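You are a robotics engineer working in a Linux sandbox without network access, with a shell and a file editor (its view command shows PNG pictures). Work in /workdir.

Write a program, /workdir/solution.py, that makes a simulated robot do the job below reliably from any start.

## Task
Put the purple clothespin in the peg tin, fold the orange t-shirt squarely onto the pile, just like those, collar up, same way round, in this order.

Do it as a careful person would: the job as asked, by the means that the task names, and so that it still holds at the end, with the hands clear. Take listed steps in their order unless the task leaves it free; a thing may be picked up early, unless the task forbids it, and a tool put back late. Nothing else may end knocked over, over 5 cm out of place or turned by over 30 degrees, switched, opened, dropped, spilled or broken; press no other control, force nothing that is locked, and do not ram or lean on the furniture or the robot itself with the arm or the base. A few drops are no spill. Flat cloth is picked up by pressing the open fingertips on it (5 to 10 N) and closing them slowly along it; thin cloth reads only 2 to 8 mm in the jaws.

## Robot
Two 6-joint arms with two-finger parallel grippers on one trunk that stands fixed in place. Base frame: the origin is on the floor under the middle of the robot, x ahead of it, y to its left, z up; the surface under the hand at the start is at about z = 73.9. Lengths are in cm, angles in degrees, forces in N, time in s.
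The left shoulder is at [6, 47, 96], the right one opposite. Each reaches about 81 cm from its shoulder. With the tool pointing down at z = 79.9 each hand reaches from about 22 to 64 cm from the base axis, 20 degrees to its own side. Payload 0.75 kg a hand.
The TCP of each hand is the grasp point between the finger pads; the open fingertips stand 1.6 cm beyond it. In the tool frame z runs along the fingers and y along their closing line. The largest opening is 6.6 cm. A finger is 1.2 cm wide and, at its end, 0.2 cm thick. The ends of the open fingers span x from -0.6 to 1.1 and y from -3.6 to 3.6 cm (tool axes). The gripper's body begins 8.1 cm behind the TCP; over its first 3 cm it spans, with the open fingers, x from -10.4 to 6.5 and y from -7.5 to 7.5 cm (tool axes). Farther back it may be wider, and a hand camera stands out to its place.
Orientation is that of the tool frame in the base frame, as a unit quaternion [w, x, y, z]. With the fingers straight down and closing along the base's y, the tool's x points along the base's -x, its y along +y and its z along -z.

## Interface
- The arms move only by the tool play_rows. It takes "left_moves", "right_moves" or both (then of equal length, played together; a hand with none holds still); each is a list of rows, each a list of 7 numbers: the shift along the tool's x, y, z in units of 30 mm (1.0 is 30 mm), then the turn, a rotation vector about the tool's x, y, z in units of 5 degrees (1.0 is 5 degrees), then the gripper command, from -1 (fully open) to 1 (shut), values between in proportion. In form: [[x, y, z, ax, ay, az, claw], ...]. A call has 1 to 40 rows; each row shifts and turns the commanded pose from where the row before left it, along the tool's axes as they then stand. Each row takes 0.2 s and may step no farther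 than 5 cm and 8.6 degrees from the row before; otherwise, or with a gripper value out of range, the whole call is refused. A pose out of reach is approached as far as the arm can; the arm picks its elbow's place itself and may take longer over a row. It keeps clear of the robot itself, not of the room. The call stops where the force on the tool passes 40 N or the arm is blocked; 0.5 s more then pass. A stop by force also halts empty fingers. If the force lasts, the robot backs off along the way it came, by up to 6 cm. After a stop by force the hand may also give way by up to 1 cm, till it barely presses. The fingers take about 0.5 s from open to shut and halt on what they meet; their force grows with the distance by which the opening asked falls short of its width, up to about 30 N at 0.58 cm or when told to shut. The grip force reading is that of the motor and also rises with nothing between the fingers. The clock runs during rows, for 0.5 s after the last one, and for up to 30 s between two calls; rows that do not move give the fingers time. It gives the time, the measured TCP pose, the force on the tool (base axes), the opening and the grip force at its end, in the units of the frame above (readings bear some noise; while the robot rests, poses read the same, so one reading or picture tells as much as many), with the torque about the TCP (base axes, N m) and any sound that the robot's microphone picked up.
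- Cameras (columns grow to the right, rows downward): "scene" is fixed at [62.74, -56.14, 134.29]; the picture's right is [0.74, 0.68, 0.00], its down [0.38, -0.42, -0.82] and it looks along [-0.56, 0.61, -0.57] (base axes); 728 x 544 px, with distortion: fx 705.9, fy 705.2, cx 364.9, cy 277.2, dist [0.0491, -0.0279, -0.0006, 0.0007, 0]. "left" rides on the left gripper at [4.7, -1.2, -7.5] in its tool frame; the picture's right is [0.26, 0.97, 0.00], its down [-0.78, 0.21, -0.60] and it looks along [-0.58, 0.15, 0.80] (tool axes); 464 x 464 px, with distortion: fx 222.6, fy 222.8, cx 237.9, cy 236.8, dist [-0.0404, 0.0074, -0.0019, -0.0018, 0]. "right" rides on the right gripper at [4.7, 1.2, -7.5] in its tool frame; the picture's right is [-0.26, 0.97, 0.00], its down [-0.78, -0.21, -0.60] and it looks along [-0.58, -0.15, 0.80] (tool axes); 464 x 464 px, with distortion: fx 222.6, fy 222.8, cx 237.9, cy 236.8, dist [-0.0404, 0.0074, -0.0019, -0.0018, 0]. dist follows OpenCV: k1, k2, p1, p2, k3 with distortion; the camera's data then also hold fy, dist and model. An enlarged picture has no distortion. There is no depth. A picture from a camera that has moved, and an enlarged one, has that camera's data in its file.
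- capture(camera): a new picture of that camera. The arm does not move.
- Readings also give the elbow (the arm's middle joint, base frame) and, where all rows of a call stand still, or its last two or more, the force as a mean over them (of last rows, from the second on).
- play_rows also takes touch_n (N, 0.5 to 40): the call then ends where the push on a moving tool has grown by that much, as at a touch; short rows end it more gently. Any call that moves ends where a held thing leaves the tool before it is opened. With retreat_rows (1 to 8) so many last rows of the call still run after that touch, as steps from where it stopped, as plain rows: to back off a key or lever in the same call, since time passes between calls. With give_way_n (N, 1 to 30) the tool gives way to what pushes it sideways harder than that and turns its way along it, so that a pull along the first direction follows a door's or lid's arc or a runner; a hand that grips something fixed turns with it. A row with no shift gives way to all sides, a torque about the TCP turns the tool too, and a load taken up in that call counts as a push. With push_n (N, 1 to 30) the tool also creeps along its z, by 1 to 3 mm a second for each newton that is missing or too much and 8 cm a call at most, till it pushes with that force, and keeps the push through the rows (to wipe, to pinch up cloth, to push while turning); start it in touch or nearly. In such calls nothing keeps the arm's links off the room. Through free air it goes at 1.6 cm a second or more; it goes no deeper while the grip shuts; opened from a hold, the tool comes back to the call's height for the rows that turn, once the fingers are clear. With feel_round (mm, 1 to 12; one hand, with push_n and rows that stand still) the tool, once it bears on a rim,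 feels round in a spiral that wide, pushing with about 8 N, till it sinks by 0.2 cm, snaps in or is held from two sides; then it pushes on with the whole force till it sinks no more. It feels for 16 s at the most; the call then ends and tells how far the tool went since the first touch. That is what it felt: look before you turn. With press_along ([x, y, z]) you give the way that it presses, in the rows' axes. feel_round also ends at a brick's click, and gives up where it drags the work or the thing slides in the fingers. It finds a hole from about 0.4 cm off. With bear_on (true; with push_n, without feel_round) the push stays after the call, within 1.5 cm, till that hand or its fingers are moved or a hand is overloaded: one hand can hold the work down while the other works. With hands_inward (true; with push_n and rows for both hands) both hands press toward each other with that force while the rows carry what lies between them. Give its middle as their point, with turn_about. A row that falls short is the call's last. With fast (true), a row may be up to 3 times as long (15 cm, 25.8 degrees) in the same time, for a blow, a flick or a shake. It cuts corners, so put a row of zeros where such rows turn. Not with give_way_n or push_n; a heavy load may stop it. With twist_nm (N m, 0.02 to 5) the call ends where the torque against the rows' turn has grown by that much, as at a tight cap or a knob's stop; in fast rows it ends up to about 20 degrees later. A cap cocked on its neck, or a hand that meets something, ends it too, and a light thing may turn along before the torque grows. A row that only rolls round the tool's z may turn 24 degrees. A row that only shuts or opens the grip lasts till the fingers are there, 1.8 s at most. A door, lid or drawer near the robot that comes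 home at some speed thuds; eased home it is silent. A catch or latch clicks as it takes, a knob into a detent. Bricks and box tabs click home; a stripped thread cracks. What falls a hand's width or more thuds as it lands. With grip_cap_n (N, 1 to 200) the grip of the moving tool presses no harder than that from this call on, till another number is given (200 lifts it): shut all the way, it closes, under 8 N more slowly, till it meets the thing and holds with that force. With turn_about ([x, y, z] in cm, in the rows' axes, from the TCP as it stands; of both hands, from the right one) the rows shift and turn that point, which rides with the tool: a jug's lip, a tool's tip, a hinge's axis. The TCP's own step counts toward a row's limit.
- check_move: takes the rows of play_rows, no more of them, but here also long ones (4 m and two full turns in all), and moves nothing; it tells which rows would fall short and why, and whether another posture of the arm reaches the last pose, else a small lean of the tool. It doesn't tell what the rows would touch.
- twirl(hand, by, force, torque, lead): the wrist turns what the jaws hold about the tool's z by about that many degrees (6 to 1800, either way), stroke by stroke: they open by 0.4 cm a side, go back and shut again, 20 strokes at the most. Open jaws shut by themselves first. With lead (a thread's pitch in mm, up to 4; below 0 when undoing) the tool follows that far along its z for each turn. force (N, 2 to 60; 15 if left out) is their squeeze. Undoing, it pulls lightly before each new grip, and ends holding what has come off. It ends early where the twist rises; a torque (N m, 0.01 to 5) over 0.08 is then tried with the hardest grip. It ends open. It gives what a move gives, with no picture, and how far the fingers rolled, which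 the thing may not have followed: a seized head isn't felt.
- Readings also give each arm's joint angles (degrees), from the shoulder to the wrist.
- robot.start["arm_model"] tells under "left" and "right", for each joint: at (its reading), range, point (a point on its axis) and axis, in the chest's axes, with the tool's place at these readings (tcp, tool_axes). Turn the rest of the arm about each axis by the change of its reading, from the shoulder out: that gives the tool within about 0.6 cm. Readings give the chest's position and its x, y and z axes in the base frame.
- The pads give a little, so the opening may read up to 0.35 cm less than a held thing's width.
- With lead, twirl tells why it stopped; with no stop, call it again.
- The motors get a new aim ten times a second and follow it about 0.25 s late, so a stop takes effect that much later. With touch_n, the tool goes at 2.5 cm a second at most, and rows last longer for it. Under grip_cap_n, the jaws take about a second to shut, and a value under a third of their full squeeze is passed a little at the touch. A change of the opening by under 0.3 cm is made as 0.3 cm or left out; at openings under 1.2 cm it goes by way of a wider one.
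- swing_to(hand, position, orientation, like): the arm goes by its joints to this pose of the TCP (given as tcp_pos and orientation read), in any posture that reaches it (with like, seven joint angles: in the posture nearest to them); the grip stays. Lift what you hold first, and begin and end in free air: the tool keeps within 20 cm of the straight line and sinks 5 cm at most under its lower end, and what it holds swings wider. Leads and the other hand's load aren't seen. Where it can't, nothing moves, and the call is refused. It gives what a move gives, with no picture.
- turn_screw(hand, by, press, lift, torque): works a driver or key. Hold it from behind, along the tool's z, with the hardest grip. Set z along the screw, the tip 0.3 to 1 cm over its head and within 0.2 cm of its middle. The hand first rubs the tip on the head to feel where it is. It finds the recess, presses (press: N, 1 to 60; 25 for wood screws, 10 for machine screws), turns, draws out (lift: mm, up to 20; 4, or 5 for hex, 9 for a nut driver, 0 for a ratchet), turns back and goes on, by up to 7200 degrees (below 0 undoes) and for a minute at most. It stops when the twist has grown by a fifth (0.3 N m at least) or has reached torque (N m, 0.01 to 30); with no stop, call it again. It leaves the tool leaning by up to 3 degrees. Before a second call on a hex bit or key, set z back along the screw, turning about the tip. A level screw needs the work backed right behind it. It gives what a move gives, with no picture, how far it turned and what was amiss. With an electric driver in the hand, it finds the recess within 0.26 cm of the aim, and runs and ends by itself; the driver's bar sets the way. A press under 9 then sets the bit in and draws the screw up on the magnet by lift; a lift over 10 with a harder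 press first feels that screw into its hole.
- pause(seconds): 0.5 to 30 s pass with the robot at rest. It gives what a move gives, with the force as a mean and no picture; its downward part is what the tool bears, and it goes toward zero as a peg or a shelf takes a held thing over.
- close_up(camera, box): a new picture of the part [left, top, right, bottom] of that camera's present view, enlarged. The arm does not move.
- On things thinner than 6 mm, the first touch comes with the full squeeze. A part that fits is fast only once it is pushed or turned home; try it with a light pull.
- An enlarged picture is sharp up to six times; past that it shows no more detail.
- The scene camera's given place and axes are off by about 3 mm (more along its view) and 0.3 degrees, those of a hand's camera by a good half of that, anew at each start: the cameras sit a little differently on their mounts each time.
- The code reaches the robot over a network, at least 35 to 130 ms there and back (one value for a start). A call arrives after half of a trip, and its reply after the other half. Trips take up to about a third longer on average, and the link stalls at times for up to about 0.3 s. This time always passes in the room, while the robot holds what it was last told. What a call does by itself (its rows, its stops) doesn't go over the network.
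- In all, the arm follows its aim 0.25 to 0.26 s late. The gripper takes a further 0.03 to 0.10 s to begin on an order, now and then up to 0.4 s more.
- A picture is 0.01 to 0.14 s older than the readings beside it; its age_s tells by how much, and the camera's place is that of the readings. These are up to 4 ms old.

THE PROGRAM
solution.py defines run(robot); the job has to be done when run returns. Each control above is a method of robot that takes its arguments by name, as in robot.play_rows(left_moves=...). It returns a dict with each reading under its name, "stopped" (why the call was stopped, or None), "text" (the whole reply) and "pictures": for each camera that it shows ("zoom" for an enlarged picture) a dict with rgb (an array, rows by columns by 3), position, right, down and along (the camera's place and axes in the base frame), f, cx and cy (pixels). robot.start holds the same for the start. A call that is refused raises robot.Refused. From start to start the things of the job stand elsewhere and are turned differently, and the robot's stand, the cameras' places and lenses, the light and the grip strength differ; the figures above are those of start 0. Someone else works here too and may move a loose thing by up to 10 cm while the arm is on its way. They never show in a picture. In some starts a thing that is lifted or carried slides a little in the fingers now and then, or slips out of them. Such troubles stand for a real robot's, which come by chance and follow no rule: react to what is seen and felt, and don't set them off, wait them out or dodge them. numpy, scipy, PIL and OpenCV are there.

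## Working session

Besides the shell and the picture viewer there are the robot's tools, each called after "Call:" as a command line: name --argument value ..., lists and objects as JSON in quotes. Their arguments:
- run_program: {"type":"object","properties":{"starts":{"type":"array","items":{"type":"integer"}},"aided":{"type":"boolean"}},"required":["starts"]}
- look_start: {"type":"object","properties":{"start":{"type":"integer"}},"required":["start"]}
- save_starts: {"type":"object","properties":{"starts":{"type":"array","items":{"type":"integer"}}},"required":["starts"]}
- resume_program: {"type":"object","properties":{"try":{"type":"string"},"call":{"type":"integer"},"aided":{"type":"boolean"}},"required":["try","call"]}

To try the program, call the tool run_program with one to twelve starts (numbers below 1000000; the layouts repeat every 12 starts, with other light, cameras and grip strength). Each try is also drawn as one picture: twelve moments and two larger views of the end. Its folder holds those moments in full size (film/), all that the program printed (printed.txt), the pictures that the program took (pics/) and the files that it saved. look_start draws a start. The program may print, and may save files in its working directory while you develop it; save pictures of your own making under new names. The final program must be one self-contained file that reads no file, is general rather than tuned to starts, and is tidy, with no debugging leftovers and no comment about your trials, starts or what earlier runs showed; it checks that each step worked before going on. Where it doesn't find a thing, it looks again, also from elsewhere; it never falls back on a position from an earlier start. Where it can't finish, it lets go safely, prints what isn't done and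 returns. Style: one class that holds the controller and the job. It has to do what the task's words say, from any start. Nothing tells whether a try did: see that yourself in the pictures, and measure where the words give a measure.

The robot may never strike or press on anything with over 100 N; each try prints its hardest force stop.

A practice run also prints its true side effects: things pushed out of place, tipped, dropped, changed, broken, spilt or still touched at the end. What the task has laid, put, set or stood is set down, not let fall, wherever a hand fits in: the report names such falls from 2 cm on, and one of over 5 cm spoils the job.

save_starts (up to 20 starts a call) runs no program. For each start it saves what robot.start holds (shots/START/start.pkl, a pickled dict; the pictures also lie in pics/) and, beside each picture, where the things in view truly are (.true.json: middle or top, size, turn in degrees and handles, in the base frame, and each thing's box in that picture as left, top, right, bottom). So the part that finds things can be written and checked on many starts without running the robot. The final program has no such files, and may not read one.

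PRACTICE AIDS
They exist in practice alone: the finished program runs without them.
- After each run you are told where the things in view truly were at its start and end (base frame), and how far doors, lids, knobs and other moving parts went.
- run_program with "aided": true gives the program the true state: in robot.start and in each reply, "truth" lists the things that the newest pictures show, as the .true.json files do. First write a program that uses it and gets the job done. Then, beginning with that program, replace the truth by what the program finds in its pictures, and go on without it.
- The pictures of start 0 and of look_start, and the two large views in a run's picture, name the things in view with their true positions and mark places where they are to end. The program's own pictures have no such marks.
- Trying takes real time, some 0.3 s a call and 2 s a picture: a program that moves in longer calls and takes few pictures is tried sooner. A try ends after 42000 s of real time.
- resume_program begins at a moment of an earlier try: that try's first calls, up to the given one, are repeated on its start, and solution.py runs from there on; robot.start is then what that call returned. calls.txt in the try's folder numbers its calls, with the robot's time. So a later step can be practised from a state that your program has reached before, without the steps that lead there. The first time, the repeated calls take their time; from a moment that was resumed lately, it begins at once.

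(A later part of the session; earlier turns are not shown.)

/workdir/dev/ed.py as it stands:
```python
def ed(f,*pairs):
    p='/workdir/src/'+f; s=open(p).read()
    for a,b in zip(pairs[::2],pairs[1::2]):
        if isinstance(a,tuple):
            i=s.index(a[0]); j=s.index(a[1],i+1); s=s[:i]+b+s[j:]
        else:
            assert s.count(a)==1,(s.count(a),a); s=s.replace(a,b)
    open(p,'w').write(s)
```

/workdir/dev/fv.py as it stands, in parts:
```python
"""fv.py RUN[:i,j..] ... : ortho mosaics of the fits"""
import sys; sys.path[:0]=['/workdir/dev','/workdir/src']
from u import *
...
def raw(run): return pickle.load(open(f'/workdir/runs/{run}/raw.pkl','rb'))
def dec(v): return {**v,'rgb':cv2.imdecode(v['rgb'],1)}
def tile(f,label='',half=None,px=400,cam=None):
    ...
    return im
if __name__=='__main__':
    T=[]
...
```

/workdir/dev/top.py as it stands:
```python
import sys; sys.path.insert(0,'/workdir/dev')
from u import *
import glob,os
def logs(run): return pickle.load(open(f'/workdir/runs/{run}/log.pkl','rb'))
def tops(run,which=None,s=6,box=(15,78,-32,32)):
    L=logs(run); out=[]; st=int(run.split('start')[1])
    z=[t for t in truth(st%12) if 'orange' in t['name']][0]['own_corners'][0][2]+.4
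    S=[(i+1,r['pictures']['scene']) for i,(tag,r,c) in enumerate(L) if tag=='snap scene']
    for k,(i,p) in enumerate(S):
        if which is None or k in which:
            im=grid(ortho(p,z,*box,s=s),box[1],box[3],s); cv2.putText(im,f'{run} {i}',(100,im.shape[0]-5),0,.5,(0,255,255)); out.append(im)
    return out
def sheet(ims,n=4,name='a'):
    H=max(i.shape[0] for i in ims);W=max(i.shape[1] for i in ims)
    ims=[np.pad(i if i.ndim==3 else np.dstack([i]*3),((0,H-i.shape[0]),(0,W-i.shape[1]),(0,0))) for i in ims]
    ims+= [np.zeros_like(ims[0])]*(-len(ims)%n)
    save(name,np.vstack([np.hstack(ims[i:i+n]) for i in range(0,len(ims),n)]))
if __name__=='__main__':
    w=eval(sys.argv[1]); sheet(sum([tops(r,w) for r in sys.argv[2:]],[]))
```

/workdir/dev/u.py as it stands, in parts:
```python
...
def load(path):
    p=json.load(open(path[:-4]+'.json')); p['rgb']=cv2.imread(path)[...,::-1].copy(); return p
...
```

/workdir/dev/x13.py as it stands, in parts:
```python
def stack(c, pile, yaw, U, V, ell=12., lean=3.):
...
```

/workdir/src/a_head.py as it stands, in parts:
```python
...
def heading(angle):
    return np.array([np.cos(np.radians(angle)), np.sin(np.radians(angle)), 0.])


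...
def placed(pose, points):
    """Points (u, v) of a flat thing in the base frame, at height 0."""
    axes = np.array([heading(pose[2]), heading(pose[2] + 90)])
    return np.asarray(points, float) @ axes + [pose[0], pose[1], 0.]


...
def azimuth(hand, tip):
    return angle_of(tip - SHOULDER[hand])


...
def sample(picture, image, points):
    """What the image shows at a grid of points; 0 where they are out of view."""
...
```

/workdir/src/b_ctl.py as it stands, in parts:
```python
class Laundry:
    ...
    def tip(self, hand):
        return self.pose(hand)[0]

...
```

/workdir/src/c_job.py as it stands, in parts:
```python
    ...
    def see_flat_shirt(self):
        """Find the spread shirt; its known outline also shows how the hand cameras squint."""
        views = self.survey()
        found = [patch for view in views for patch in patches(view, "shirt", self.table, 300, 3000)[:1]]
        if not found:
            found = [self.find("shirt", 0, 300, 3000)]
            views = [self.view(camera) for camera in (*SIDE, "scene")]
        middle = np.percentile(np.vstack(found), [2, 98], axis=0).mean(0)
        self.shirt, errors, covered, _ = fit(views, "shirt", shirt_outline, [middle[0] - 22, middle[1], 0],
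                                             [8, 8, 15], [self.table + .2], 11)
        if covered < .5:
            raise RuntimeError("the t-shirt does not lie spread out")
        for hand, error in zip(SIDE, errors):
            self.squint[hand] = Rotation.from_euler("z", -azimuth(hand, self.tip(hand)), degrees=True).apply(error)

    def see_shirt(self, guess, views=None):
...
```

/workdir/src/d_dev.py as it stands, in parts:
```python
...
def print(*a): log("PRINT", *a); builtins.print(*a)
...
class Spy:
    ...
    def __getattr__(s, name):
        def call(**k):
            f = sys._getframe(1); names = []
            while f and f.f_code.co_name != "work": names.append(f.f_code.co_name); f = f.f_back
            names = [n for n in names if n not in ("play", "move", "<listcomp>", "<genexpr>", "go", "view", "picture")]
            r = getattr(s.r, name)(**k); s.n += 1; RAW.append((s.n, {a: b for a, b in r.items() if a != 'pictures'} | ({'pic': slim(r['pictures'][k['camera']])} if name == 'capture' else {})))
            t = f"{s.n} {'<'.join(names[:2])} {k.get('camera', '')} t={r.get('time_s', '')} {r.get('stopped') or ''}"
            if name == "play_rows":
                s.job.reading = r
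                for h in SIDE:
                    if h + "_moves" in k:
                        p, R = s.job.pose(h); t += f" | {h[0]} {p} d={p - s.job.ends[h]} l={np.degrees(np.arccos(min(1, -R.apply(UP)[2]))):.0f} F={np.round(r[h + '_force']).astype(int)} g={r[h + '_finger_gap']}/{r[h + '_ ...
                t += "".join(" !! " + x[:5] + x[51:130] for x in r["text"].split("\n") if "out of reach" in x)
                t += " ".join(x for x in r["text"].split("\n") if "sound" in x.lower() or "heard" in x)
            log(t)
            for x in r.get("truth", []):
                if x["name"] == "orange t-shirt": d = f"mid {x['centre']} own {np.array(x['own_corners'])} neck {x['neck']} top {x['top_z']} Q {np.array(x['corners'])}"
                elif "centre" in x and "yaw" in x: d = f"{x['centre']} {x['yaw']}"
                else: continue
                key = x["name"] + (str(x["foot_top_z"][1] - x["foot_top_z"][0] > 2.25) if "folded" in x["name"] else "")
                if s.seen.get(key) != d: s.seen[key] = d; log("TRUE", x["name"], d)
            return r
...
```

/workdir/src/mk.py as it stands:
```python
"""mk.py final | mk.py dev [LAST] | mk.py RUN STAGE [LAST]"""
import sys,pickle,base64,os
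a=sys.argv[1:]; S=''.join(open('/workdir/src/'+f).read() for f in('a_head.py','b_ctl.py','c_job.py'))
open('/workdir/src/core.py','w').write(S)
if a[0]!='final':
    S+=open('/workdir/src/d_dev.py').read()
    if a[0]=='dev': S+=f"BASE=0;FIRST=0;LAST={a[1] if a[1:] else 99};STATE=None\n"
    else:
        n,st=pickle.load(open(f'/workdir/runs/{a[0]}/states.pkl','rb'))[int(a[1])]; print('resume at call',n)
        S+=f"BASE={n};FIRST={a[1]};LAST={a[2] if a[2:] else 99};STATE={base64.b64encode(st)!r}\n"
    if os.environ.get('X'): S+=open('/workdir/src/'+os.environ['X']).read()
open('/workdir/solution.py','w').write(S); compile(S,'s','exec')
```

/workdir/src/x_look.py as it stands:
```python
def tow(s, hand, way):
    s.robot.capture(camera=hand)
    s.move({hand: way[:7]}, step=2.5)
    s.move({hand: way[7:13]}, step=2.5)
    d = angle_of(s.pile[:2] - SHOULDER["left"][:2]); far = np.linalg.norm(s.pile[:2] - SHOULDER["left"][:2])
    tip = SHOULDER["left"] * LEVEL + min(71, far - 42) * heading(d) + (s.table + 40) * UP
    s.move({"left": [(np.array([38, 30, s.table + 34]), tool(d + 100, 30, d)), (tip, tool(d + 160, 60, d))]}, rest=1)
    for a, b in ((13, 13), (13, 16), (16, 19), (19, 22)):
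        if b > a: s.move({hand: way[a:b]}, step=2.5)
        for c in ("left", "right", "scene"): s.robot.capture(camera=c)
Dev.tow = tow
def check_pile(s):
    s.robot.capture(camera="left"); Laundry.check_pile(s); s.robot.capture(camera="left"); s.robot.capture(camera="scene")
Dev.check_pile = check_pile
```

```bash
cd /workdir; python3 - <<'EOF'
import sys; sys.path.insert(0,'dev')
from ed import ed
ed('c_job.py','''            self.squint[hand] = Rotation.from_euler("z", -azimuth(hand, self.tip(hand)), degrees=True).apply(error)
''','''            arm = Rotation.from_euler("z", azimuth(hand, self.tip(hand)), degrees=True)
            self.squint[hand] = self.squint.get(hand, 0) + arm.inv().apply(error)
''')
EOF
X=x_look.py python3 src/mk.py dev; (sleep 600; ps aux | grep -c "robot_link$"; free -m) > /tmp/ps.txt 2>&1 &
```

```text
(no output)
```

Call:
run_program --starts '[0,1,2,3,4,5,6,7,8,9,10,11]' --aided true

```text
start 0: the program ran to its end; ended at 234 s after 210 calls; force stops 0; side effects: none; picture: runs/026_start0/film.png
truly, at the start (base frame, cm): purple clothespin middle [25.2, 35.2, 74.3], turned -132.0 degrees; peg tin top [24.5, -24.8, 74.3], turned -178.0 degrees; orange t-shirt middle [44.4, 4.1, 74.1], its own corners (two of the hem, then the upper outer ends) [[22.8, -14.5, 74.0], [19.8, 18.6, 74.1], [53.5, 30.3, 74.1], [58.1, -19.9, 74.2]], the middle of its top edge [64.6, 6.0, 74.0], 100% lying open; peg tin middle [24.5, -24.8, 75.9], turned -88.0 degrees; clothespin jaw middle [24.6, 35.6, 74.3], turned to -0.0 degrees (shut 0.0, open 14.0); folded child t-shirt middle [48.1, -40.1, 77.0], turned -72.0 degrees; folded child t-shirt middle [47.9, -39.2, 74.9], turned -75.0 degrees
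truly, at the end (base frame, cm): purple clothespin middle [24.9, -26.5, 74.7], turned 174.0 degrees; peg tin top [24.9, -25.8, 74.3], turned -179.0 degrees; orange t-shirt middle [48.0, -40.5, 79.3], its own corners (two of the hem, then the upper outer ends) [[55.2, -28.0, 75.4], [57.5, -44.0, 79.1], [53.1, -46.5, 80.4], [39.6, -30.7, 78.8]], the middle of its top edge [59.0, -39.1, 78.5], 30% lying open; folded child t-shirt middle [47.3, -40.9, 77.0], turned -77.0 degrees; folded child t-shirt middle [47.6, -39.5, 74.9], turned -77.0 degrees; peg tin middle [24.9, -25.8, 75.9], turned -89.0 degrees; clothespin jaw middle [24.9, -25.7, 74.7], turned to -0.0 degrees (shut 0.0, open 14.0); rag carton middle [66.4, -64.2, 79.9], turned -80.0 degrees
truly, parts that move: clothespin jaw turns from 0 (shut) to 14 (open) degrees: -0 at the start, -0 to -0 on the way, -0 at the end

start 1: the program ran to its end; ended at 269 s after 217 calls; force stops 0; side effects: none; picture: runs/026_start1/film.png
truly, at the start (base frame, cm): purple clothespin middle [29.1, 24.8, 74.3], turned 60.0 degrees; peg tin top [26.7, -49.7, 74.3], turned -179.0 degrees; orange t-shirt middle [46.8, -11.0, 74.1], its own corners (two of the hem, then the upper outer ends) [[22.4, -25.9, 74.0], [24.9, 7.3, 74.1], [60.1, 13.3, 74.1], [56.4, -37.1, 74.1]], the middle of its top edge [67.0, -12.5, 74.0], 100% lying open; folded child t-shirt middle [50.0, -51.2, 77.0], turned -111.0 degrees; folded child t-shirt middle [49.9, -50.8, 74.8], turned -113.0 degrees; peg tin middle [26.7, -49.7, 75.9], turned -89.0 degrees; clothespin jaw middle [29.9, 24.5, 74.3], turned to -0.0 degrees (shut 0.0, open 14.0)
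truly, at the end (base frame, cm): purple clothespin middle [26.8, -49.4, 74.7], turned 180.0 degrees; peg tin top [26.7, -49.7, 74.3], turned -179.0 degrees; orange t-shirt middle [49.7, -49.3, 79.4], its own corners (two of the hem, then the upper outer ends) [[57.2, -50.0, 79.3], [55.1, -49.0, 79.9], [52.4, -58.3, 78.5], [59.0, -45.7, 79.0]], the middle of its top edge [58.9, -54.4, 78.5], 27% lying open; folded child t-shirt middle [50.0, -51.2, 77.0], turned -111.0 degrees; folded child t-shirt middle [49.9, -50.8, 74.8], turned -113.0 degrees; peg tin middle [26.7, -49.7, 75.9], turned -89.0 degrees; clothespin jaw middle [26.7, -48.6, 74.7], turned to -0.0 degrees (shut 0.0, open 14.0); rag carton middle [59.8, -83.2, 79.8], turned -89.0 degrees
truly, parts that move: clothespin jaw turns from 0 (shut) to 14 (open) degrees: -0 at the start, -0 to -0 on the way, -0 at the end

start 2: the program ran to its end; ended at 274 s after 215 calls; force stops 0; side effects: none; picture: runs/026_start2/film.png
truly, at the start (base frame, cm): purple clothespin middle [38.0, 25.7, 75.4], turned -161.0 degrees; peg tin top [33.8, -42.2, 75.4], turned 170.0 degrees; orange t-shirt middle [47.2, -10.3, 75.2], its own corners (two of the hem, then the upper outer ends) [[22.8, -25.1, 75.1], [25.5, 8.1, 75.2], [60.6, 13.9, 75.3], [56.6, -36.4, 75.3]], the middle of its top edge [67.4, -12.0, 75.1], 100% lying open; peg tin middle [33.8, -42.2, 77.0], turned -100.0 degrees; clothespin jaw middle [37.7, 26.4, 75.4], turned to -0.0 degrees (shut 0.0, open 14.0); folded child t-shirt middle [55.9, -51.4, 78.1], turned -122.0 degrees; folded child t-shirt middle [55.8, -50.5, 76.0], turned -125.0 degrees
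truly, at the end (base frame, cm): purple clothespin middle [33.3, -42.0, 75.8], turned -180.0 degrees; peg tin top [33.8, -42.2, 75.4], turned 170.0 degrees; orange t-shirt middle [55.4, -49.0, 80.5], its own corners (two of the hem, then the upper outer ends) [[63.4, -51.5, 80.3], [61.3, -52.6, 80.7], [59.1, -56.7, 81.4], [62.0, -42.6, 77.1]], the middle of its top edge [63.8, -54.4, 79.4], 27% lying open; folded child t-shirt middle [55.6, -51.9, 78.1], turned -118.0 degrees; folded child t-shirt middle [55.8, -50.5, 76.0], turned -125.0 degrees; peg tin middle [33.8, -42.2, 77.0], turned -100.0 degrees; clothespin jaw middle [33.2, -41.2, 75.8], turned to -0.0 degrees (shut 0.0, open 14.0); rag carton middle [60.1, -81.5, 81.0], turned -90.0 degrees
truly, parts that move: clothespin jaw turns from 0 (shut) to 14 (open) degrees: -0 at the start, -0 to -0 on the way, -0 at the end

start 3: the program ran to its end; ended at 249 s after 202 calls; force stops 0; side effects: none; picture: runs/026_start3/film.png
truly, at the start (base frame, cm): purple clothespin middle [31.1, 38.0, 74.9], turned 16.0 degrees; peg tin top [30.7, -22.7, 74.9], turned 176.0 degrees; orange t-shirt middle [48.1, 8.2, 74.7], its own corners (two of the hem, then the upper outer ends) [[25.9, -9.7, 74.6], [24.0, 23.5, 74.7], [58.1, 34.1, 74.7], [61.0, -16.3, 74.7]], the middle of its top edge [68.3, 9.4, 74.6], 100% lying open; clothespin jaw middle [31.4, 37.2, 74.9], turned to -0.0 degrees (shut 0.0, open 14.0); peg tin middle [30.7, -22.7, 76.4], turned -94.0 degrees
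truly, at the end (base frame, cm): purple clothespin middle [30.5, -22.6, 75.3], turned -1.0 degrees; peg tin top [30.7, -22.7, 74.9], turned 176.0 degrees; orange t-shirt middle [54.9, -35.9, 80.0], its own corners (two of the hem, then the upper outer ends) [[62.5, -32.2, 79.6], [60.6, -34.5, 79.7], [62.3, -41.8, 79.4], [58.1, -28.3, 79.5]], the middle of its top edge [65.6, -34.2, 79.3], 28% lying open; folded child t-shirt middle [56.1, -36.2, 77.6], turned -74.0 degrees; folded child t-shirt middle [56.0, -35.3, 75.4], turned -76.0 degrees; rag carton middle [70.5, -61.6, 80.4], turned -82.0 degrees; peg tin middle [30.7, -22.7, 76.4], turned -94.0 degrees; clothespin jaw middle [30.6, -23.4, 75.3], turned to -0.0 degrees (shut 0.0, open 14.0)
truly, parts that move: clothespin jaw turns from 0 (shut) to 14 (open) degrees: -0 at the start, -0 to 1.4 on the way, -0 at the end

start 4: the program ran to its end; ended at 248 s after 210 calls; force stops 0; side effects: none; picture: runs/026_start4/film.png
truly, at the start (base frame, cm): purple clothespin middle [37.2, 35.0, 74.6], turned -107.0 degrees; peg tin top [27.3, -31.2, 74.5], turned -174.0 degrees; orange t-shirt middle [44.5, -4.2, 74.3], its own corners (two of the hem, then the upper outer ends) [[21.8, -21.6, 74.3], [20.8, 11.7, 74.3], [55.1, 21.4, 74.4], [56.7, -29.0, 74.4]], the middle of its top edge [64.7, -3.5, 74.3], 100% lying open; clothespin jaw middle [36.4, 35.2, 74.6], turned to -0.0 degrees (shut 0.0, open 14.0); peg tin middle [27.3, -31.2, 76.1], turned -84.0 degrees
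truly, at the end (base frame, cm): purple clothespin middle [26.9, -31.3, 75.0], turned -4.0 degrees; peg tin top [27.3, -31.2, 74.5], turned -174.0 degrees; orange t-shirt middle [48.4, -42.2, 79.5], its own corners (two of the hem, then the upper outer ends) [[57.1, -35.1, 79.0], [56.4, -40.1, 79.9], [52.0, -50.7, 78.3], [51.5, -37.0, 79.2]], the middle of its top edge [58.3, -39.7, 78.5], 28% lying open; folded child t-shirt middle [49.1, -44.4, 77.2], turned -74.0 degrees; folded child t-shirt middle [48.9, -43.5, 75.1], turned -77.0 degrees; peg tin middle [27.3, -31.2, 76.1], turned -84.0 degrees; clothespin jaw middle [26.9, -32.1, 75.0], turned to -0.0 degrees (shut 0.0, open 14.0); rag carton middle [66.6, -72.2, 80.1], turned -83.0 degrees
truly, parts that move: clothespin jaw turns from 0 (shut) to 14 (open) degrees: -0 at the start, -0 to -0 on the way, -0 at the end

start 5: the program ran to its end; ended at 260 s after 231 calls; force stops 0; side effects: none; picture: runs/026_start5/film.png
truly, at the start (base frame, cm): purple clothespin middle [26.3, 36.7, 74.4], turned -52.0 degrees; peg tin top [33.4, -22.3, 74.3], turned -174.0 degrees; orange t-shirt middle [49.7, 8.4, 74.1], its own corners (two of the hem, then the upper outer ends) [[28.3, -10.5, 74.1], [25.0, 22.7, 74.1], [58.6, 34.6, 74.2], [63.6, -15.6, 74.2]], the middle of its top edge [69.8, 10.4, 74.0], 100% lying open; peg tin middle [33.4, -22.3, 75.9], turned -84.0 degrees; clothespin jaw middle [25.8, 36.1, 74.4], turned to -0.0 degrees (shut 0.0, open 14.0); folded child t-shirt middle [56.6, -28.0, 77.0], turned -86.0 degrees; folded child t-shirt middle [56.4, -27.9, 74.9], turned -89.0 degrees
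truly, at the end (base frame, cm): purple clothespin middle [33.2, -21.8, 74.8], turned 0.0 degrees; peg tin top [33.4, -22.3, 74.3], turned -174.0 degrees; orange t-shirt middle [54.4, -26.0, 79.5], its own corners (two of the hem, then the upper outer ends) [[63.5, -24.1, 79.1], [62.7, -25.9, 80.3], [56.3, -29.6, 79.1], [56.5, -18.6, 77.9]], the middle of its top edge [64.4, -25.9, 78.3], 26% lying open; folded child t-shirt middle [56.6, -28.7, 77.0], turned -84.0 degrees; folded child t-shirt middle [56.4, -28.0, 74.9], turned -89.0 degrees; peg tin middle [33.4, -22.3, 75.9], turned -84.0 degrees; clothespin jaw middle [33.3, -22.6, 74.8], turned to -0.0 degrees (shut 0.0, open 14.0); rag carton middle [76.1, -58.6, 79.9], turned -79.0 degrees
truly, parts that move: clothespin jaw turns from 0 (shut) to 14 (open) degrees: -0 at the start, -0 to -0 on the way, -0 at the end

start 6: the program ran to its end; ended at 253 s after 205 calls; force stops 0; side effects: none; picture: runs/026_start6/film.png
truly, at the start (base frame, cm): purple clothespin middle [44.2, 34.0, 73.8], turned -143.0 degrees; peg tin top [24.6, -33.2, 73.7], turned 168.0 degrees; orange t-shirt middle [45.9, 3.0, 73.5], its own corners (two of the hem, then the upper outer ends) [[23.6, -14.9, 73.5], [21.8, 18.4, 73.5], [56.0, 28.8, 73.6], [58.7, -21.6, 73.6]], the middle of its top edge [66.1, 4.1, 73.4], 100% lying open; clothespin jaw middle [43.6, 34.6, 73.8], turned to -0.0 degrees (shut 0.0, open 14.0); peg tin middle [24.6, -33.2, 75.3], turned -102.0 degrees; folded child t-shirt middle [53.0, -40.2, 76.4], turned -66.0 degrees; folded child t-shirt middle [52.7, -40.0, 74.3], turned -68.0 degrees
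truly, at the end (base frame, cm): purple clothespin middle [24.1, -33.0, 74.2], turned -177.0 degrees; peg tin top [24.6, -33.2, 73.7], turned 168.0 degrees; orange t-shirt middle [52.0, -39.2, 79.0], its own corners (two of the hem, then the upper outer ends) [[59.0, -33.2, 78.5], [59.2, -36.5, 79.9], [59.4, -44.5, 79.2], [52.2, -32.4, 78.2]], the middle of its top edge [61.1, -34.1, 78.1], 26% lying open; folded child t-shirt middle [53.0, -40.2, 76.4], turned -66.0 degrees; folded child t-shirt middle [52.7, -40.0, 74.3], turned -68.0 degrees; rag carton middle [62.4, -66.3, 79.3], turned -84.0 degrees; peg tin middle [24.6, -33.2, 75.3], turned -102.0 degrees; clothespin jaw middle [24.0, -32.2, 74.2], turned to -0.0 degrees (shut 0.0, open 14.0)
truly, parts that move: clothespin jaw turns from 0 (shut) to 14 (open) degrees: -0 at the start, -0 to -0 on the way, -0 at the end

start 7: the program ran to its end; ended at 243 s after 209 calls; force stops 0; side effects: none; picture: runs/026_start7/film.png
truly, at the start (base frame, cm): purple clothespin middle [34.4, 32.3, 73.5], turned 114.0 degrees; peg tin top [26.0, -37.4, 73.5], turned 167.0 degrees; orange t-shirt middle [43.0, 0.4, 73.3], its own corners (two of the hem, then the upper outer ends) [[19.7, -16.0, 73.2], [20.1, 17.3, 73.3], [54.8, 25.5, 73.3], [54.2, -25.0, 73.3]], the middle of its top edge [63.3, 0.2, 73.2], 100% lying open; peg tin middle [26.0, -37.4, 75.1], turned -103.0 degrees; folded child t-shirt middle [48.7, -42.5, 76.2], turned -93.0 degrees; folded child t-shirt middle [48.5, -42.4, 74.0], turned -95.0 degrees; clothespin jaw middle [35.1, 32.8, 73.5], turned to -0.0 degrees (shut 0.0, open 14.0)
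truly, at the end (base frame, cm): purple clothespin middle [25.7, -37.1, 73.9], turned -177.0 degrees; peg tin top [26.0, -37.4, 73.5], turned 167.0 degrees; orange t-shirt middle [49.2, -41.6, 78.6], its own corners (two of the hem, then the upper outer ends) [[58.2, -38.9, 78.6], [56.4, -42.6, 78.8], [52.0, -50.7, 77.3], [47.7, -29.5, 73.1]], the middle of its top edge [59.9, -41.5, 77.3], 29% lying open; folded child t-shirt middle [48.7, -42.5, 76.2], turned -93.0 degrees; folded child t-shirt middle [48.5, -42.4, 74.0], turned -95.0 degrees; peg tin middle [26.0, -37.4, 75.1], turned -103.0 degrees; clothespin jaw middle [25.6, -36.3, 73.9], turned to -0.0 degrees (shut 0.0, open 14.0); rag carton middle [63.3, -71.3, 79.0], turned -85.0 degrees
truly, parts that move: clothespin jaw turns from 0 (shut) to 14 (open) degrees: -0 at the start, -0 to -0 on the way, -0 at the end

start 8: the program ran to its end; ended at 271 s after 228 calls; force stops 0; side effects: none; picture: runs/026_start8/film.png
truly, at the start (base frame, cm): purple clothespin middle [28.4, 46.8, 74.1], turned -62.0 degrees; peg tin top [30.3, -25.0, 74.0], turned 168.0 degrees; orange t-shirt middle [50.4, 11.2, 73.8], its own corners (two of the hem, then the upper outer ends) [[29.0, -7.8, 73.8], [25.6, 25.4, 73.8], [59.2, 37.5, 73.9], [64.4, -12.8, 73.9]], the middle of its top edge [70.5, 13.3, 73.8], 100% lying open; peg tin middle [30.3, -25.0, 75.6], turned -102.0 degrees; clothespin jaw middle [27.7, 46.4, 74.1], turned to -0.0 degrees (shut 0.0, open 14.0); folded child t-shirt middle [55.1, -36.7, 76.7], turned -98.0 degrees; folded child t-shirt middle [54.9, -36.9, 74.6], turned -100.0 degrees
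truly, at the end (base frame, cm): purple clothespin middle [29.5, -24.1, 74.5], turned 2.0 degrees; peg tin top [30.3, -25.0, 74.0], turned 168.0 degrees; orange t-shirt middle [54.8, -34.7, 79.2], its own corners (two of the hem, then the upper outer ends) [[63.6, -32.8, 78.9], [61.2, -35.4, 79.4], [56.1, -43.3, 77.9], [57.8, -24.1, 74.1]], the middle of its top edge [64.4, -37.7, 77.9], 27% lying open; folded child t-shirt middle [55.1, -36.7, 76.7], turned -98.0 degrees; folded child t-shirt middle [54.9, -36.9, 74.6], turned -100.0 degrees; peg tin middle [30.3, -25.0, 75.6], turned -102.0 degrees; clothespin jaw middle [29.6, -24.9, 74.5], turned to -0.0 degrees (shut 0.0, open 14.0); rag carton middle [66.7, -62.3, 79.6], turned -84.0 degrees
truly, parts that move: clothespin jaw turns from 0 (shut) to 14 (open) degrees: -0 at the start, -0 to -0 on the way, -0 at the end

start 9: the program ran to its end; ended at 276 s after 223 calls; force stops 0; side effects: none; picture: runs/026_start9/film.png
truly, at the start (base frame, cm): purple clothespin middle [38.7, 24.7, 74.5], turned -160.0 degrees; peg tin top [31.1, -35.1, 74.5], turned -177.0 degrees; orange t-shirt middle [43.0, -3.7, 74.3], its own corners (two of the hem, then the upper outer ends) [[21.6, -22.5, 74.2], [18.4, 10.6, 74.3], [52.0, 22.5, 74.3], [56.9, -27.7, 74.3]], the middle of its top edge [63.2, -1.8, 74.2], 100% lying open; peg tin middle [31.1, -35.1, 76.1], turned -87.0 degrees; clothespin jaw middle [38.3, 25.4, 74.5], turned to -0.0 degrees (shut 0.0, open 14.0); folded child t-shirt middle [54.0, -44.1, 77.2], turned -100.0 degrees; folded child t-shirt middle [53.8, -43.8, 75.0], turned -103.0 degrees
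truly, at the end (base frame, cm): purple clothespin middle [31.0, -35.1, 74.9], turned 176.0 degrees; peg tin top [31.1, -35.1, 74.5], turned -177.0 degrees; orange t-shirt middle [53.9, -41.5, 79.2], its own corners (two of the hem, then the upper outer ends) [[64.3, -39.8, 79.7], [61.8, -46.4, 79.8], [56.4, -51.5, 79.7], [55.7, -26.7, 74.1]], the middle of its top edge [63.8, -44.2, 78.8], 30% lying open; folded child t-shirt middle [54.0, -44.1, 77.2], turned -100.0 degrees; folded child t-shirt middle [53.8, -43.8, 75.0], turned -103.0 degrees; peg tin middle [31.1, -35.1, 76.1], turned -87.0 degrees; clothespin jaw middle [31.0, -34.3, 74.9], turned to -0.0 degrees (shut 0.0, open 14.0); rag carton middle [69.4, -70.1, 80.0], turned -79.0 degrees
truly, parts that move: clothespin jaw turns from 0 (shut) to 14 (open) degrees: -0 at the start, -0 to -0 on the way, -0 at the end

start 10: the program ran to its end; ended at 283 s after 255 calls; force stops 0; side effects: none; picture: runs/026_start10/film.png
truly, at the start (base frame, cm): purple clothespin middle [29.5, 20.2, 74.3], turned 17.0 degrees; peg tin top [32.9, -38.8, 74.3], turned -163.0 degrees; orange t-shirt middle [49.9, 0.9, 74.1], its own corners (two of the hem, then the upper outer ends) [[26.9, -15.9, 74.0], [26.6, 17.4, 74.1], [61.2, 26.2, 74.1], [61.6, -24.3, 74.1]], the middle of its top edge [70.2, 1.0, 74.0], 100% lying open; clothespin jaw middle [29.8, 19.5, 74.3], turned to -0.0 degrees (shut 0.0, open 14.0); peg tin middle [32.9, -38.8, 75.8], turned -73.0 degrees; folded child t-shirt middle [57.8, -42.6, 77.0], turned -80.0 degrees; folded child t-shirt middle [57.8, -41.7, 74.8], turned -83.0 degrees
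truly, at the end (base frame, cm): purple clothespin middle [33.1, -37.5, 74.7], turned 8.0 degrees; peg tin top [32.9, -38.8, 74.3], turned -163.0 degrees; orange t-shirt middle [57.7, -41.8, 79.5], its own corners (two of the hem, then the upper outer ends) [[65.3, -37.4, 79.3], [63.1, -43.0, 79.1], [64.1, -48.7, 78.2], [60.4, -37.6, 78.9]], the middle of its top edge [67.8, -41.8, 78.2], 29% lying open; folded child t-shirt middle [57.8, -42.6, 77.0], turned -80.0 degrees; folded child t-shirt middle [57.8, -41.7, 74.8], turned -83.0 degrees; peg tin middle [32.9, -38.8, 75.8], turned -73.0 degrees; clothespin jaw middle [33.3, -38.3, 74.7], turned to -0.0 degrees (shut 0.0, open 14.0); rag carton middle [68.8, -70.0, 79.8], turned -84.0 degrees
truly, parts that move: clothespin jaw turns from 0 (shut) to 14 (open) degrees: -0 at the start, -0 to -0 on the way, -0 at the end

start 11: the program ran to its end; ended at 259 s after 225 calls; force stops 0; side effects: none; picture: runs/026_start11/film.png
truly, at the start (base frame, cm): purple clothespin middle [52.8, 24.0, 74.5], turned 88.0 degrees; peg tin top [33.3, -41.8, 74.4], turned 179.0 degrees; orange t-shirt middle [50.6, -12.0, 74.2], its own corners (two of the hem, then the upper outer ends) [[26.6, -27.5, 74.2], [28.3, 5.8, 74.2], [63.4, 12.6, 74.3], [60.7, -37.8, 74.3]], the middle of its top edge [70.8, -13.1, 74.2], 100% lying open; peg tin middle [33.3, -41.8, 76.0], turned -91.0 degrees; folded child t-shirt middle [54.3, -55.1, 77.1], turned -87.0 degrees; folded child t-shirt middle [54.3, -54.3, 75.0], turned -90.0 degrees; clothespin jaw middle [53.6, 24.1, 74.5], turned to -0.0 degrees (shut 0.0, open 14.0)
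truly, at the end (base frame, cm): purple clothespin middle [32.5, -42.1, 74.9], turned -178.0 degrees; peg tin top [33.3, -41.8, 74.4], turned 179.0 degrees; orange t-shirt middle [53.5, -53.9, 79.4], its own corners (two of the hem, then the upper outer ends) [[62.2, -52.1, 79.2], [61.1, -53.6, 79.1], [55.1, -57.2, 79.0], [58.5, -52.4, 78.7]], the middle of its top edge [64.5, -53.4, 78.3], 29% lying open; folded child t-shirt middle [54.3, -55.1, 77.1], turned -87.0 degrees; folded child t-shirt middle [54.3, -54.3, 75.0], turned -90.0 degrees; peg tin middle [33.3, -41.8, 76.0], turned -91.0 degrees; clothespin jaw middle [32.4, -41.3, 74.9], turned to -0.0 degrees (shut 0.0, open 14.0); rag carton middle [64.2, -83.2, 80.0], turned -90.0 degrees
truly, parts that move: clothespin jaw turns from 0 (shut) to 14 (open) degrees: -0 at the start, -0 to -0 on the way, -0 at the end
```

```bash
cd /workdir; cat /tmp/ps.txt; cat > dev/ev.py <<'EOF'
"""ev.py RUNNO : final views + truth in the pile's frame"""
import sys; sys.path[:0]=['/workdir/dev','/workdir/src']
from fv import *
import glob,os,re
np.set_printoptions(suppress=True,precision=1,linewidth=200)
def runs(no): return sorted((os.path.basename(d) for n in no.split(',') for d in glob.glob(f'/workdir/runs/{n}_*')),key=lambda r:(r[:3],int(r.split('start')[1])))
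def tr(v,name):
    c=[t for t in v.get('truth',[]) if t['name'].startswith(name) and 'centre' in t]
    return max(c,key=lambda t:t['centre'][2]) if c else None
def loc(P,pile):
    th=pile['yaw']+90; d=np.array(P,float)-pile['centre']
    return np.stack([d@core.heading(th),d@core.heading(th+90),np.array(P)[...,2]-pile['foot_top_z'][1]],-1)
def aligned(v,pose,z,px=400,half=17):
    a,b=np.mgrid[half:-half:px*1j,half:-half:px*1j]
    X=core.placed(pose,np.dstack([a,b]))+[0,0,z]
    return core.sample(v,v['rgb'],X)
if __name__=='__main__':
    T=[]
    for r in runs(sys.argv[1]):
        W=raw(r); R=[v for k,v in W if isinstance(k,int)]; F=[f for k,f in W if k=='fit']
        s=[tr(v,'orange') for v in R if tr(v,'orange')]; p=[tr(v,'folded') for v in R if tr(v,'folded')]
        if s and p:
            s=s[-1];p=p[-1]; Q=loc(s['corners'],p); Q=Q[np.argsort(np.arctan2(Q[:,1],Q[:,0]))]
            print(r[4:],'mid',loc(s['centre'],p),'neck',loc(s['neck'],p)[:2],'top',round(s['top_z']-p['foot_top_z'][1],1),'Q',*Q[:,:2])
        im=aligned(dec(F[-1]['views'][-1]),F[-1]['guess'],np.mean(F[-1]['args'][1])); cv2.putText(im,r,(3,14),0,.5,(0,0,255)); T.append(im)
    sheet(T,4)
EOF
python3 dev/ev.py 026
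```

```text
24
               total        used        free      shared  buff/cache   available
Mem:            3984        1234        2641          13         336        2749
Swap:              0           0           0
start0 mid [0.8 0.2 1.3] neck [11.8 -0.9] top 4.8 Q [ -7.9 -10. ] [  8.7 -10.6] [10.6 10.8] [-6.8 11.2]
start1 mid [-1.   1.7  1.4] neck [9.5 0.2] top 3.9 Q [-11.   -6.3] [ 8.6 -8.6] [ 9.5 11.5] [-10.8  10.1]
start2 mid [-1.5  2.5  1.4] neck [8.4 1.6] top 4.9 Q [-11.4  -6.1] [ 7.7 -7. ] [ 6.9 13.7] [-11.2  10.1]
start3 mid [-1.1  0.6  1.4] neck [ 9.7 -0.7] top 4.3 Q [-11.2  -7.1] [ 8.5 -9.7] [9.5 9.6] [-10.2   9.7]
start4 mid [-0.1  2.3  1.2] neck [10.1  2. ] top 4.1 Q [-9.7 -6. ] [ 9.5 -8. ] [ 9.4 12.3] [-9.7 11.5]
start5 mid [-1.9  2.9  1.5] neck [8. 2.] top 6.2 Q [-10.9  -5. ] [ 6.4 -8.5] [ 8.1 12. ] [-10.9  11.2]
start6 mid [-0.5  1.3  1.6] neck [9.9 2.3] top 4.4 Q [-9.4 -8.1] [10.2 -4.7] [ 9.4 10.3] [-11.    8.3]
start7 mid [0.5 0.9 1.4] neck [11.1  1.6] top 4.9 Q [-8.9 -8.5] [11.  -8.2] [ 8.9 12.6] [-9.8  8.1]
start8 mid [-0.6  1.9  1.4] neck [9.3 0.3] top 5.3 Q [-10.6  -5.5] [ 9.2 -7.8] [10.4  8.4] [-9.9 10.6]
start9 mid [-0.5  2.5  1. ] neck [9.7 1.6] top 4.6 Q [-10.2  -6.6] [ 9.6 -6.9] [ 5.9 14.3] [-1.9 18.1]
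start10 mid [0.  0.8 1.5] neck [10.  -0.9] top 4.5 Q [-10.5  -7.5] [10.3 -8.5] [ 9.4 12.2] [-9.7  8.8]
start11 mid [-0.7  1.2  1.3] neck [10.3  1.2] top 4.1 Q [-10.8  -6.5] [ 9.1 -8.8] [ 9.5 10.2] [-10.2  10.6]
```

View /workdir/pics/a.png

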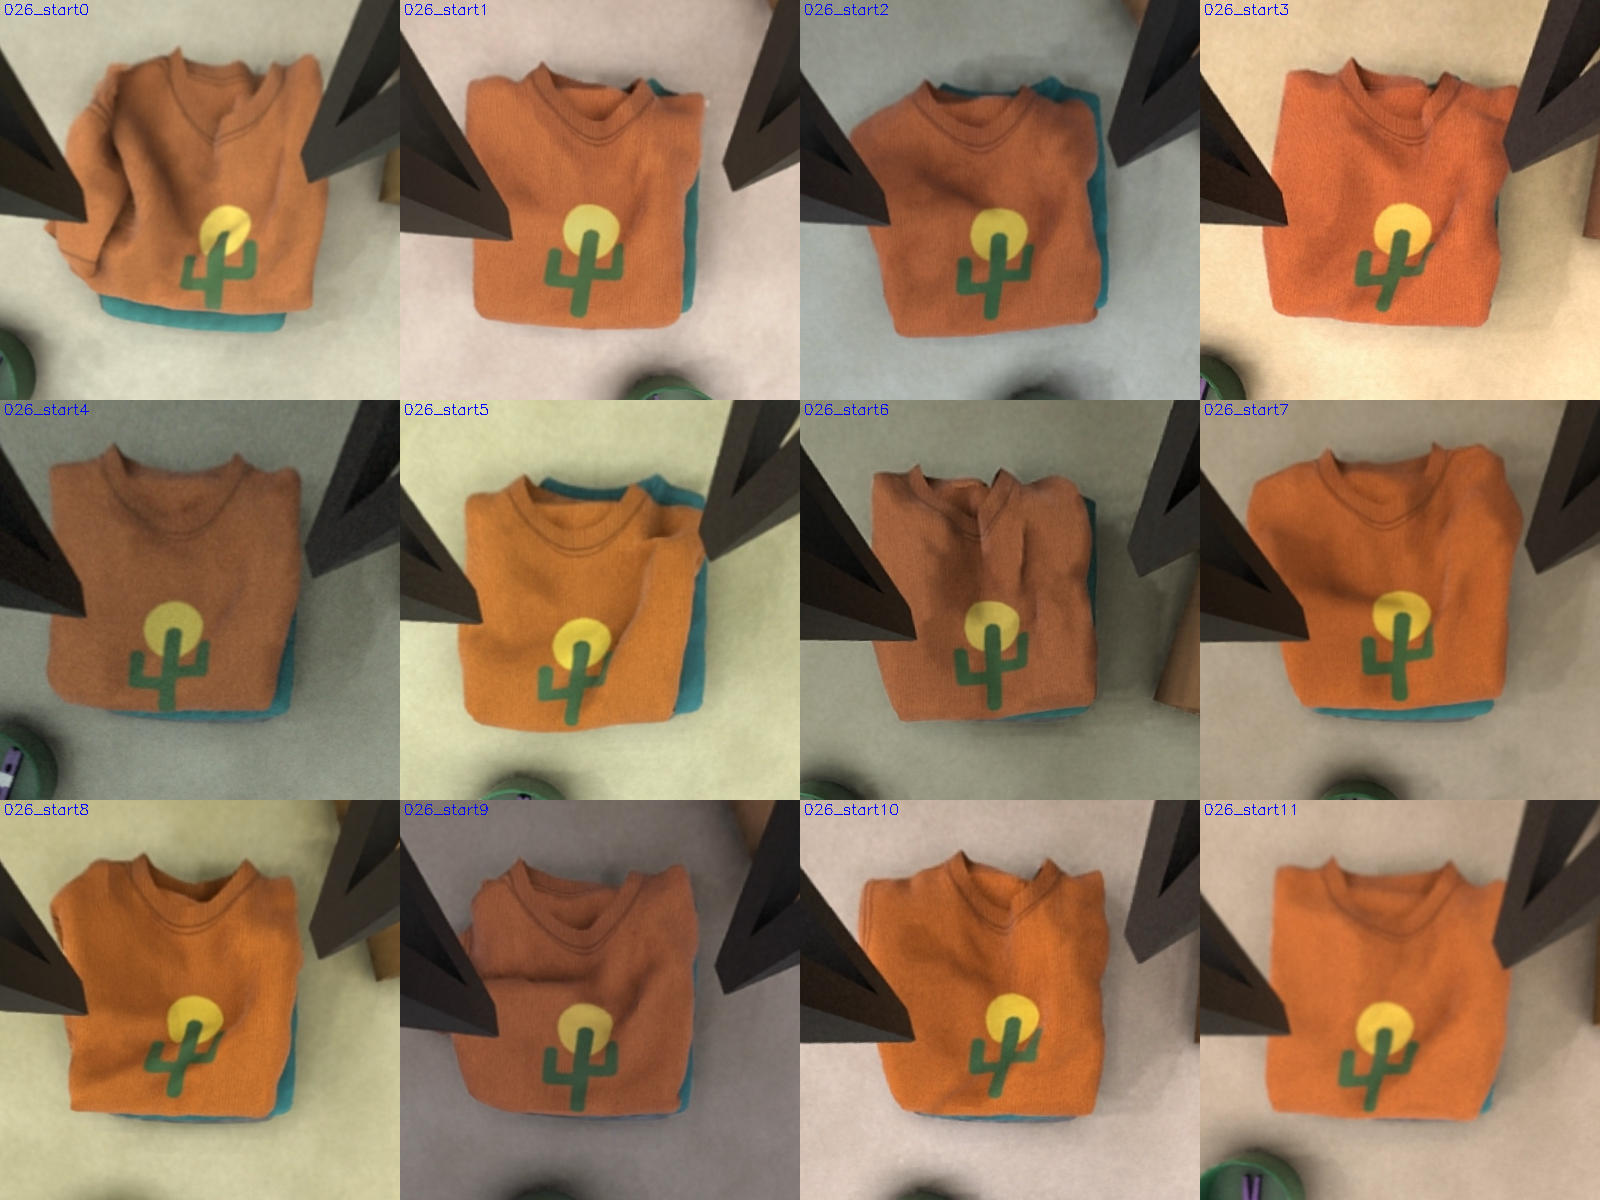

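```bash
cd /workdir; cat > dev/st.py <<'EOF'
"""st.py RUNNO STAGES : last fit of each stage, + truth of sleeve/hem corners in the neck's frame"""
from ev import *
def stage_items(r):
    S=pickle.load(open(f'/workdir/runs/{r}/states.pkl','rb')); b={k:v[0] for k,v in S.items()}; out={}; n=0
    for k,v in raw(r):
        if isinstance(k,int): n=k
        out.setdefault(max(s for s in b if b[s]<n or s==min(b)),[]).append((k,v))
    return out
if __name__=='__main__':
    T=[]; stages=list(map(int,sys.argv[2].split(',')))
    for r in runs(sys.argv[1]):
        I=stage_items(r); line=r[9:]
        for s in range(2,7):
            if s not in I: continue
            F=[v for k,v in I[s] if k=='fit']; R=[tr(v,'orange') for k,v in I[s] if isinstance(k,int) and tr(v,'orange')]
            if not F: continue
            x=F[-1]['res'][0]
            if s in stages: T.append(tile(F[-1],f'{r[9:]} s{s}',px=266 if len(stages)>1 else 400))
            if s==2: line+=f' yaw {x[2]:.0f} w {x[4:6]} {x[7:9]}'
            if s==3: line+=f' size {x[3:5]}'
            if R and s!=4:
                d=np.array(R[-1]['own_corners'])-R[-1]['neck']; L=np.c_[d@core.heading(x[2]),d@core.heading(x[2]+90)]
                line+=f' |{s} '+' '.join(f'{a:.0f},{b:.0f}' for a,b in L)
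        print(line)
    sheet(T,6 if len(stages)>1 else 4)
EOF
cd dev; python3 st.py 026 2,3
```

```text
0 yaw 1 w [15.5 17.3] [8.8 8.2] |2 -43,-15 -42,3 -10,-8 -9,-25 size [20.2 24. ] |3 -3,13 -4,-5 -8,-6 -18,10 |6 -1,12 -3,-4 -7,-6 -17,13
1 yaw 1 w [7. 9.] [7.3 9.4] |2 -42,-1 -41,4 -7,-6 -7,6 size [20.7 17.9] |3 -5,1 -6,0 -4,-7 -4,4 |6 -3,3 -6,3 -4,-6 -4,8
2 yaw -0 w [6.5 8.7] [8.7 9. ] |2 -42,1 -42,2 -8,-6 -7,8 size [20.7 18.6] |3 -4,-0 -4,-1 -5,-6 -7,7 |6 -2,2 -3,0 -3,-4 -7,10
3 yaw 1 w [7.6 8.6] [ 7.5 10. ] |2 -43,-1 -42,1 -7,-5 -8,7 size [20.8 18.6] |3 -4,0 -5,-1 -5,-8 -7,4 |6 -3,3 -5,1 -5,-7 -6,7
4 yaw -0 w [7.9 8.9] [7.4 9.2] |2 -43,-1 -42,2 -8,-7 -9,6 size [20.2 17.8] |3 -1,1 -3,-1 -9,-10 -7,2 |6 0,5 -2,0 -9,-9 -6,4
5 yaw 1 w [6.1 9.1] [8.1 9.1] |2 -41,1 -42,3 -8,-6 -7,5 size [19.3 17.9] |3 -2,-0 -2,-0 -9,-2 -8,6 |6 -1,2 -2,0 -8,-3 -7,8
6 yaw 2 w [8.5 7.8] [7.4 8.7] |2 -43,-1 -42,2 -8,-6 -10,7 size [20.7 17.5] |3 -3,1 -4,-2 -7,-9 -8,5 |6 -1,2 -3,-1 -7,-8 -7,6
7 yaw 2 w [8.2 7.3] [8.1 8.4] |2 -43,-3 -42,2 -9,-6 -10,6 size [20.1 19.5] |3 -2,3 -3,-1 -6,-9 -8,9 |6 -2,3 -4,-1 -8,-9 -12,12
8 yaw -0 w [7.8 6.5] [8.2 9.1] |2 -43,-1 -41,0 -8,-7 -10,6 size [21.1 18.1] |3 -4,2 -6,1 -5,-9 -10,12 |6 -2,5 -4,2 -7,-7 -9,12
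9 yaw 5 w [7.7 8.6] [9. 9.] |2 -42,-1 -43,2 -10,-7 -8,7 size [20.  18.6] |3 -3,2 -2,-1 -6,-8 -9,11 |6 -0,4 -1,-3 -6,-9 -12,15
10 yaw 3 w [7.5 9.4] [8.  8.5] |2 -43,0 -42,4 -9,-7 -9,8 size [21.3 18.5] |3 -5,1 -6,-1 -6,-7 -10,2 |6 -2,5 -5,-0 -5,-6 -7,5
11 yaw -0 w [7.6 8.8] [8.8 9. ] |2 -41,-1 -41,4 -8,-6 -8,6 size [19.6 18.8] |3 -2,-0 -3,-1 -9,-3 -6,-0 |6 -2,1 -3,-0 -9,-4 -6,1
```

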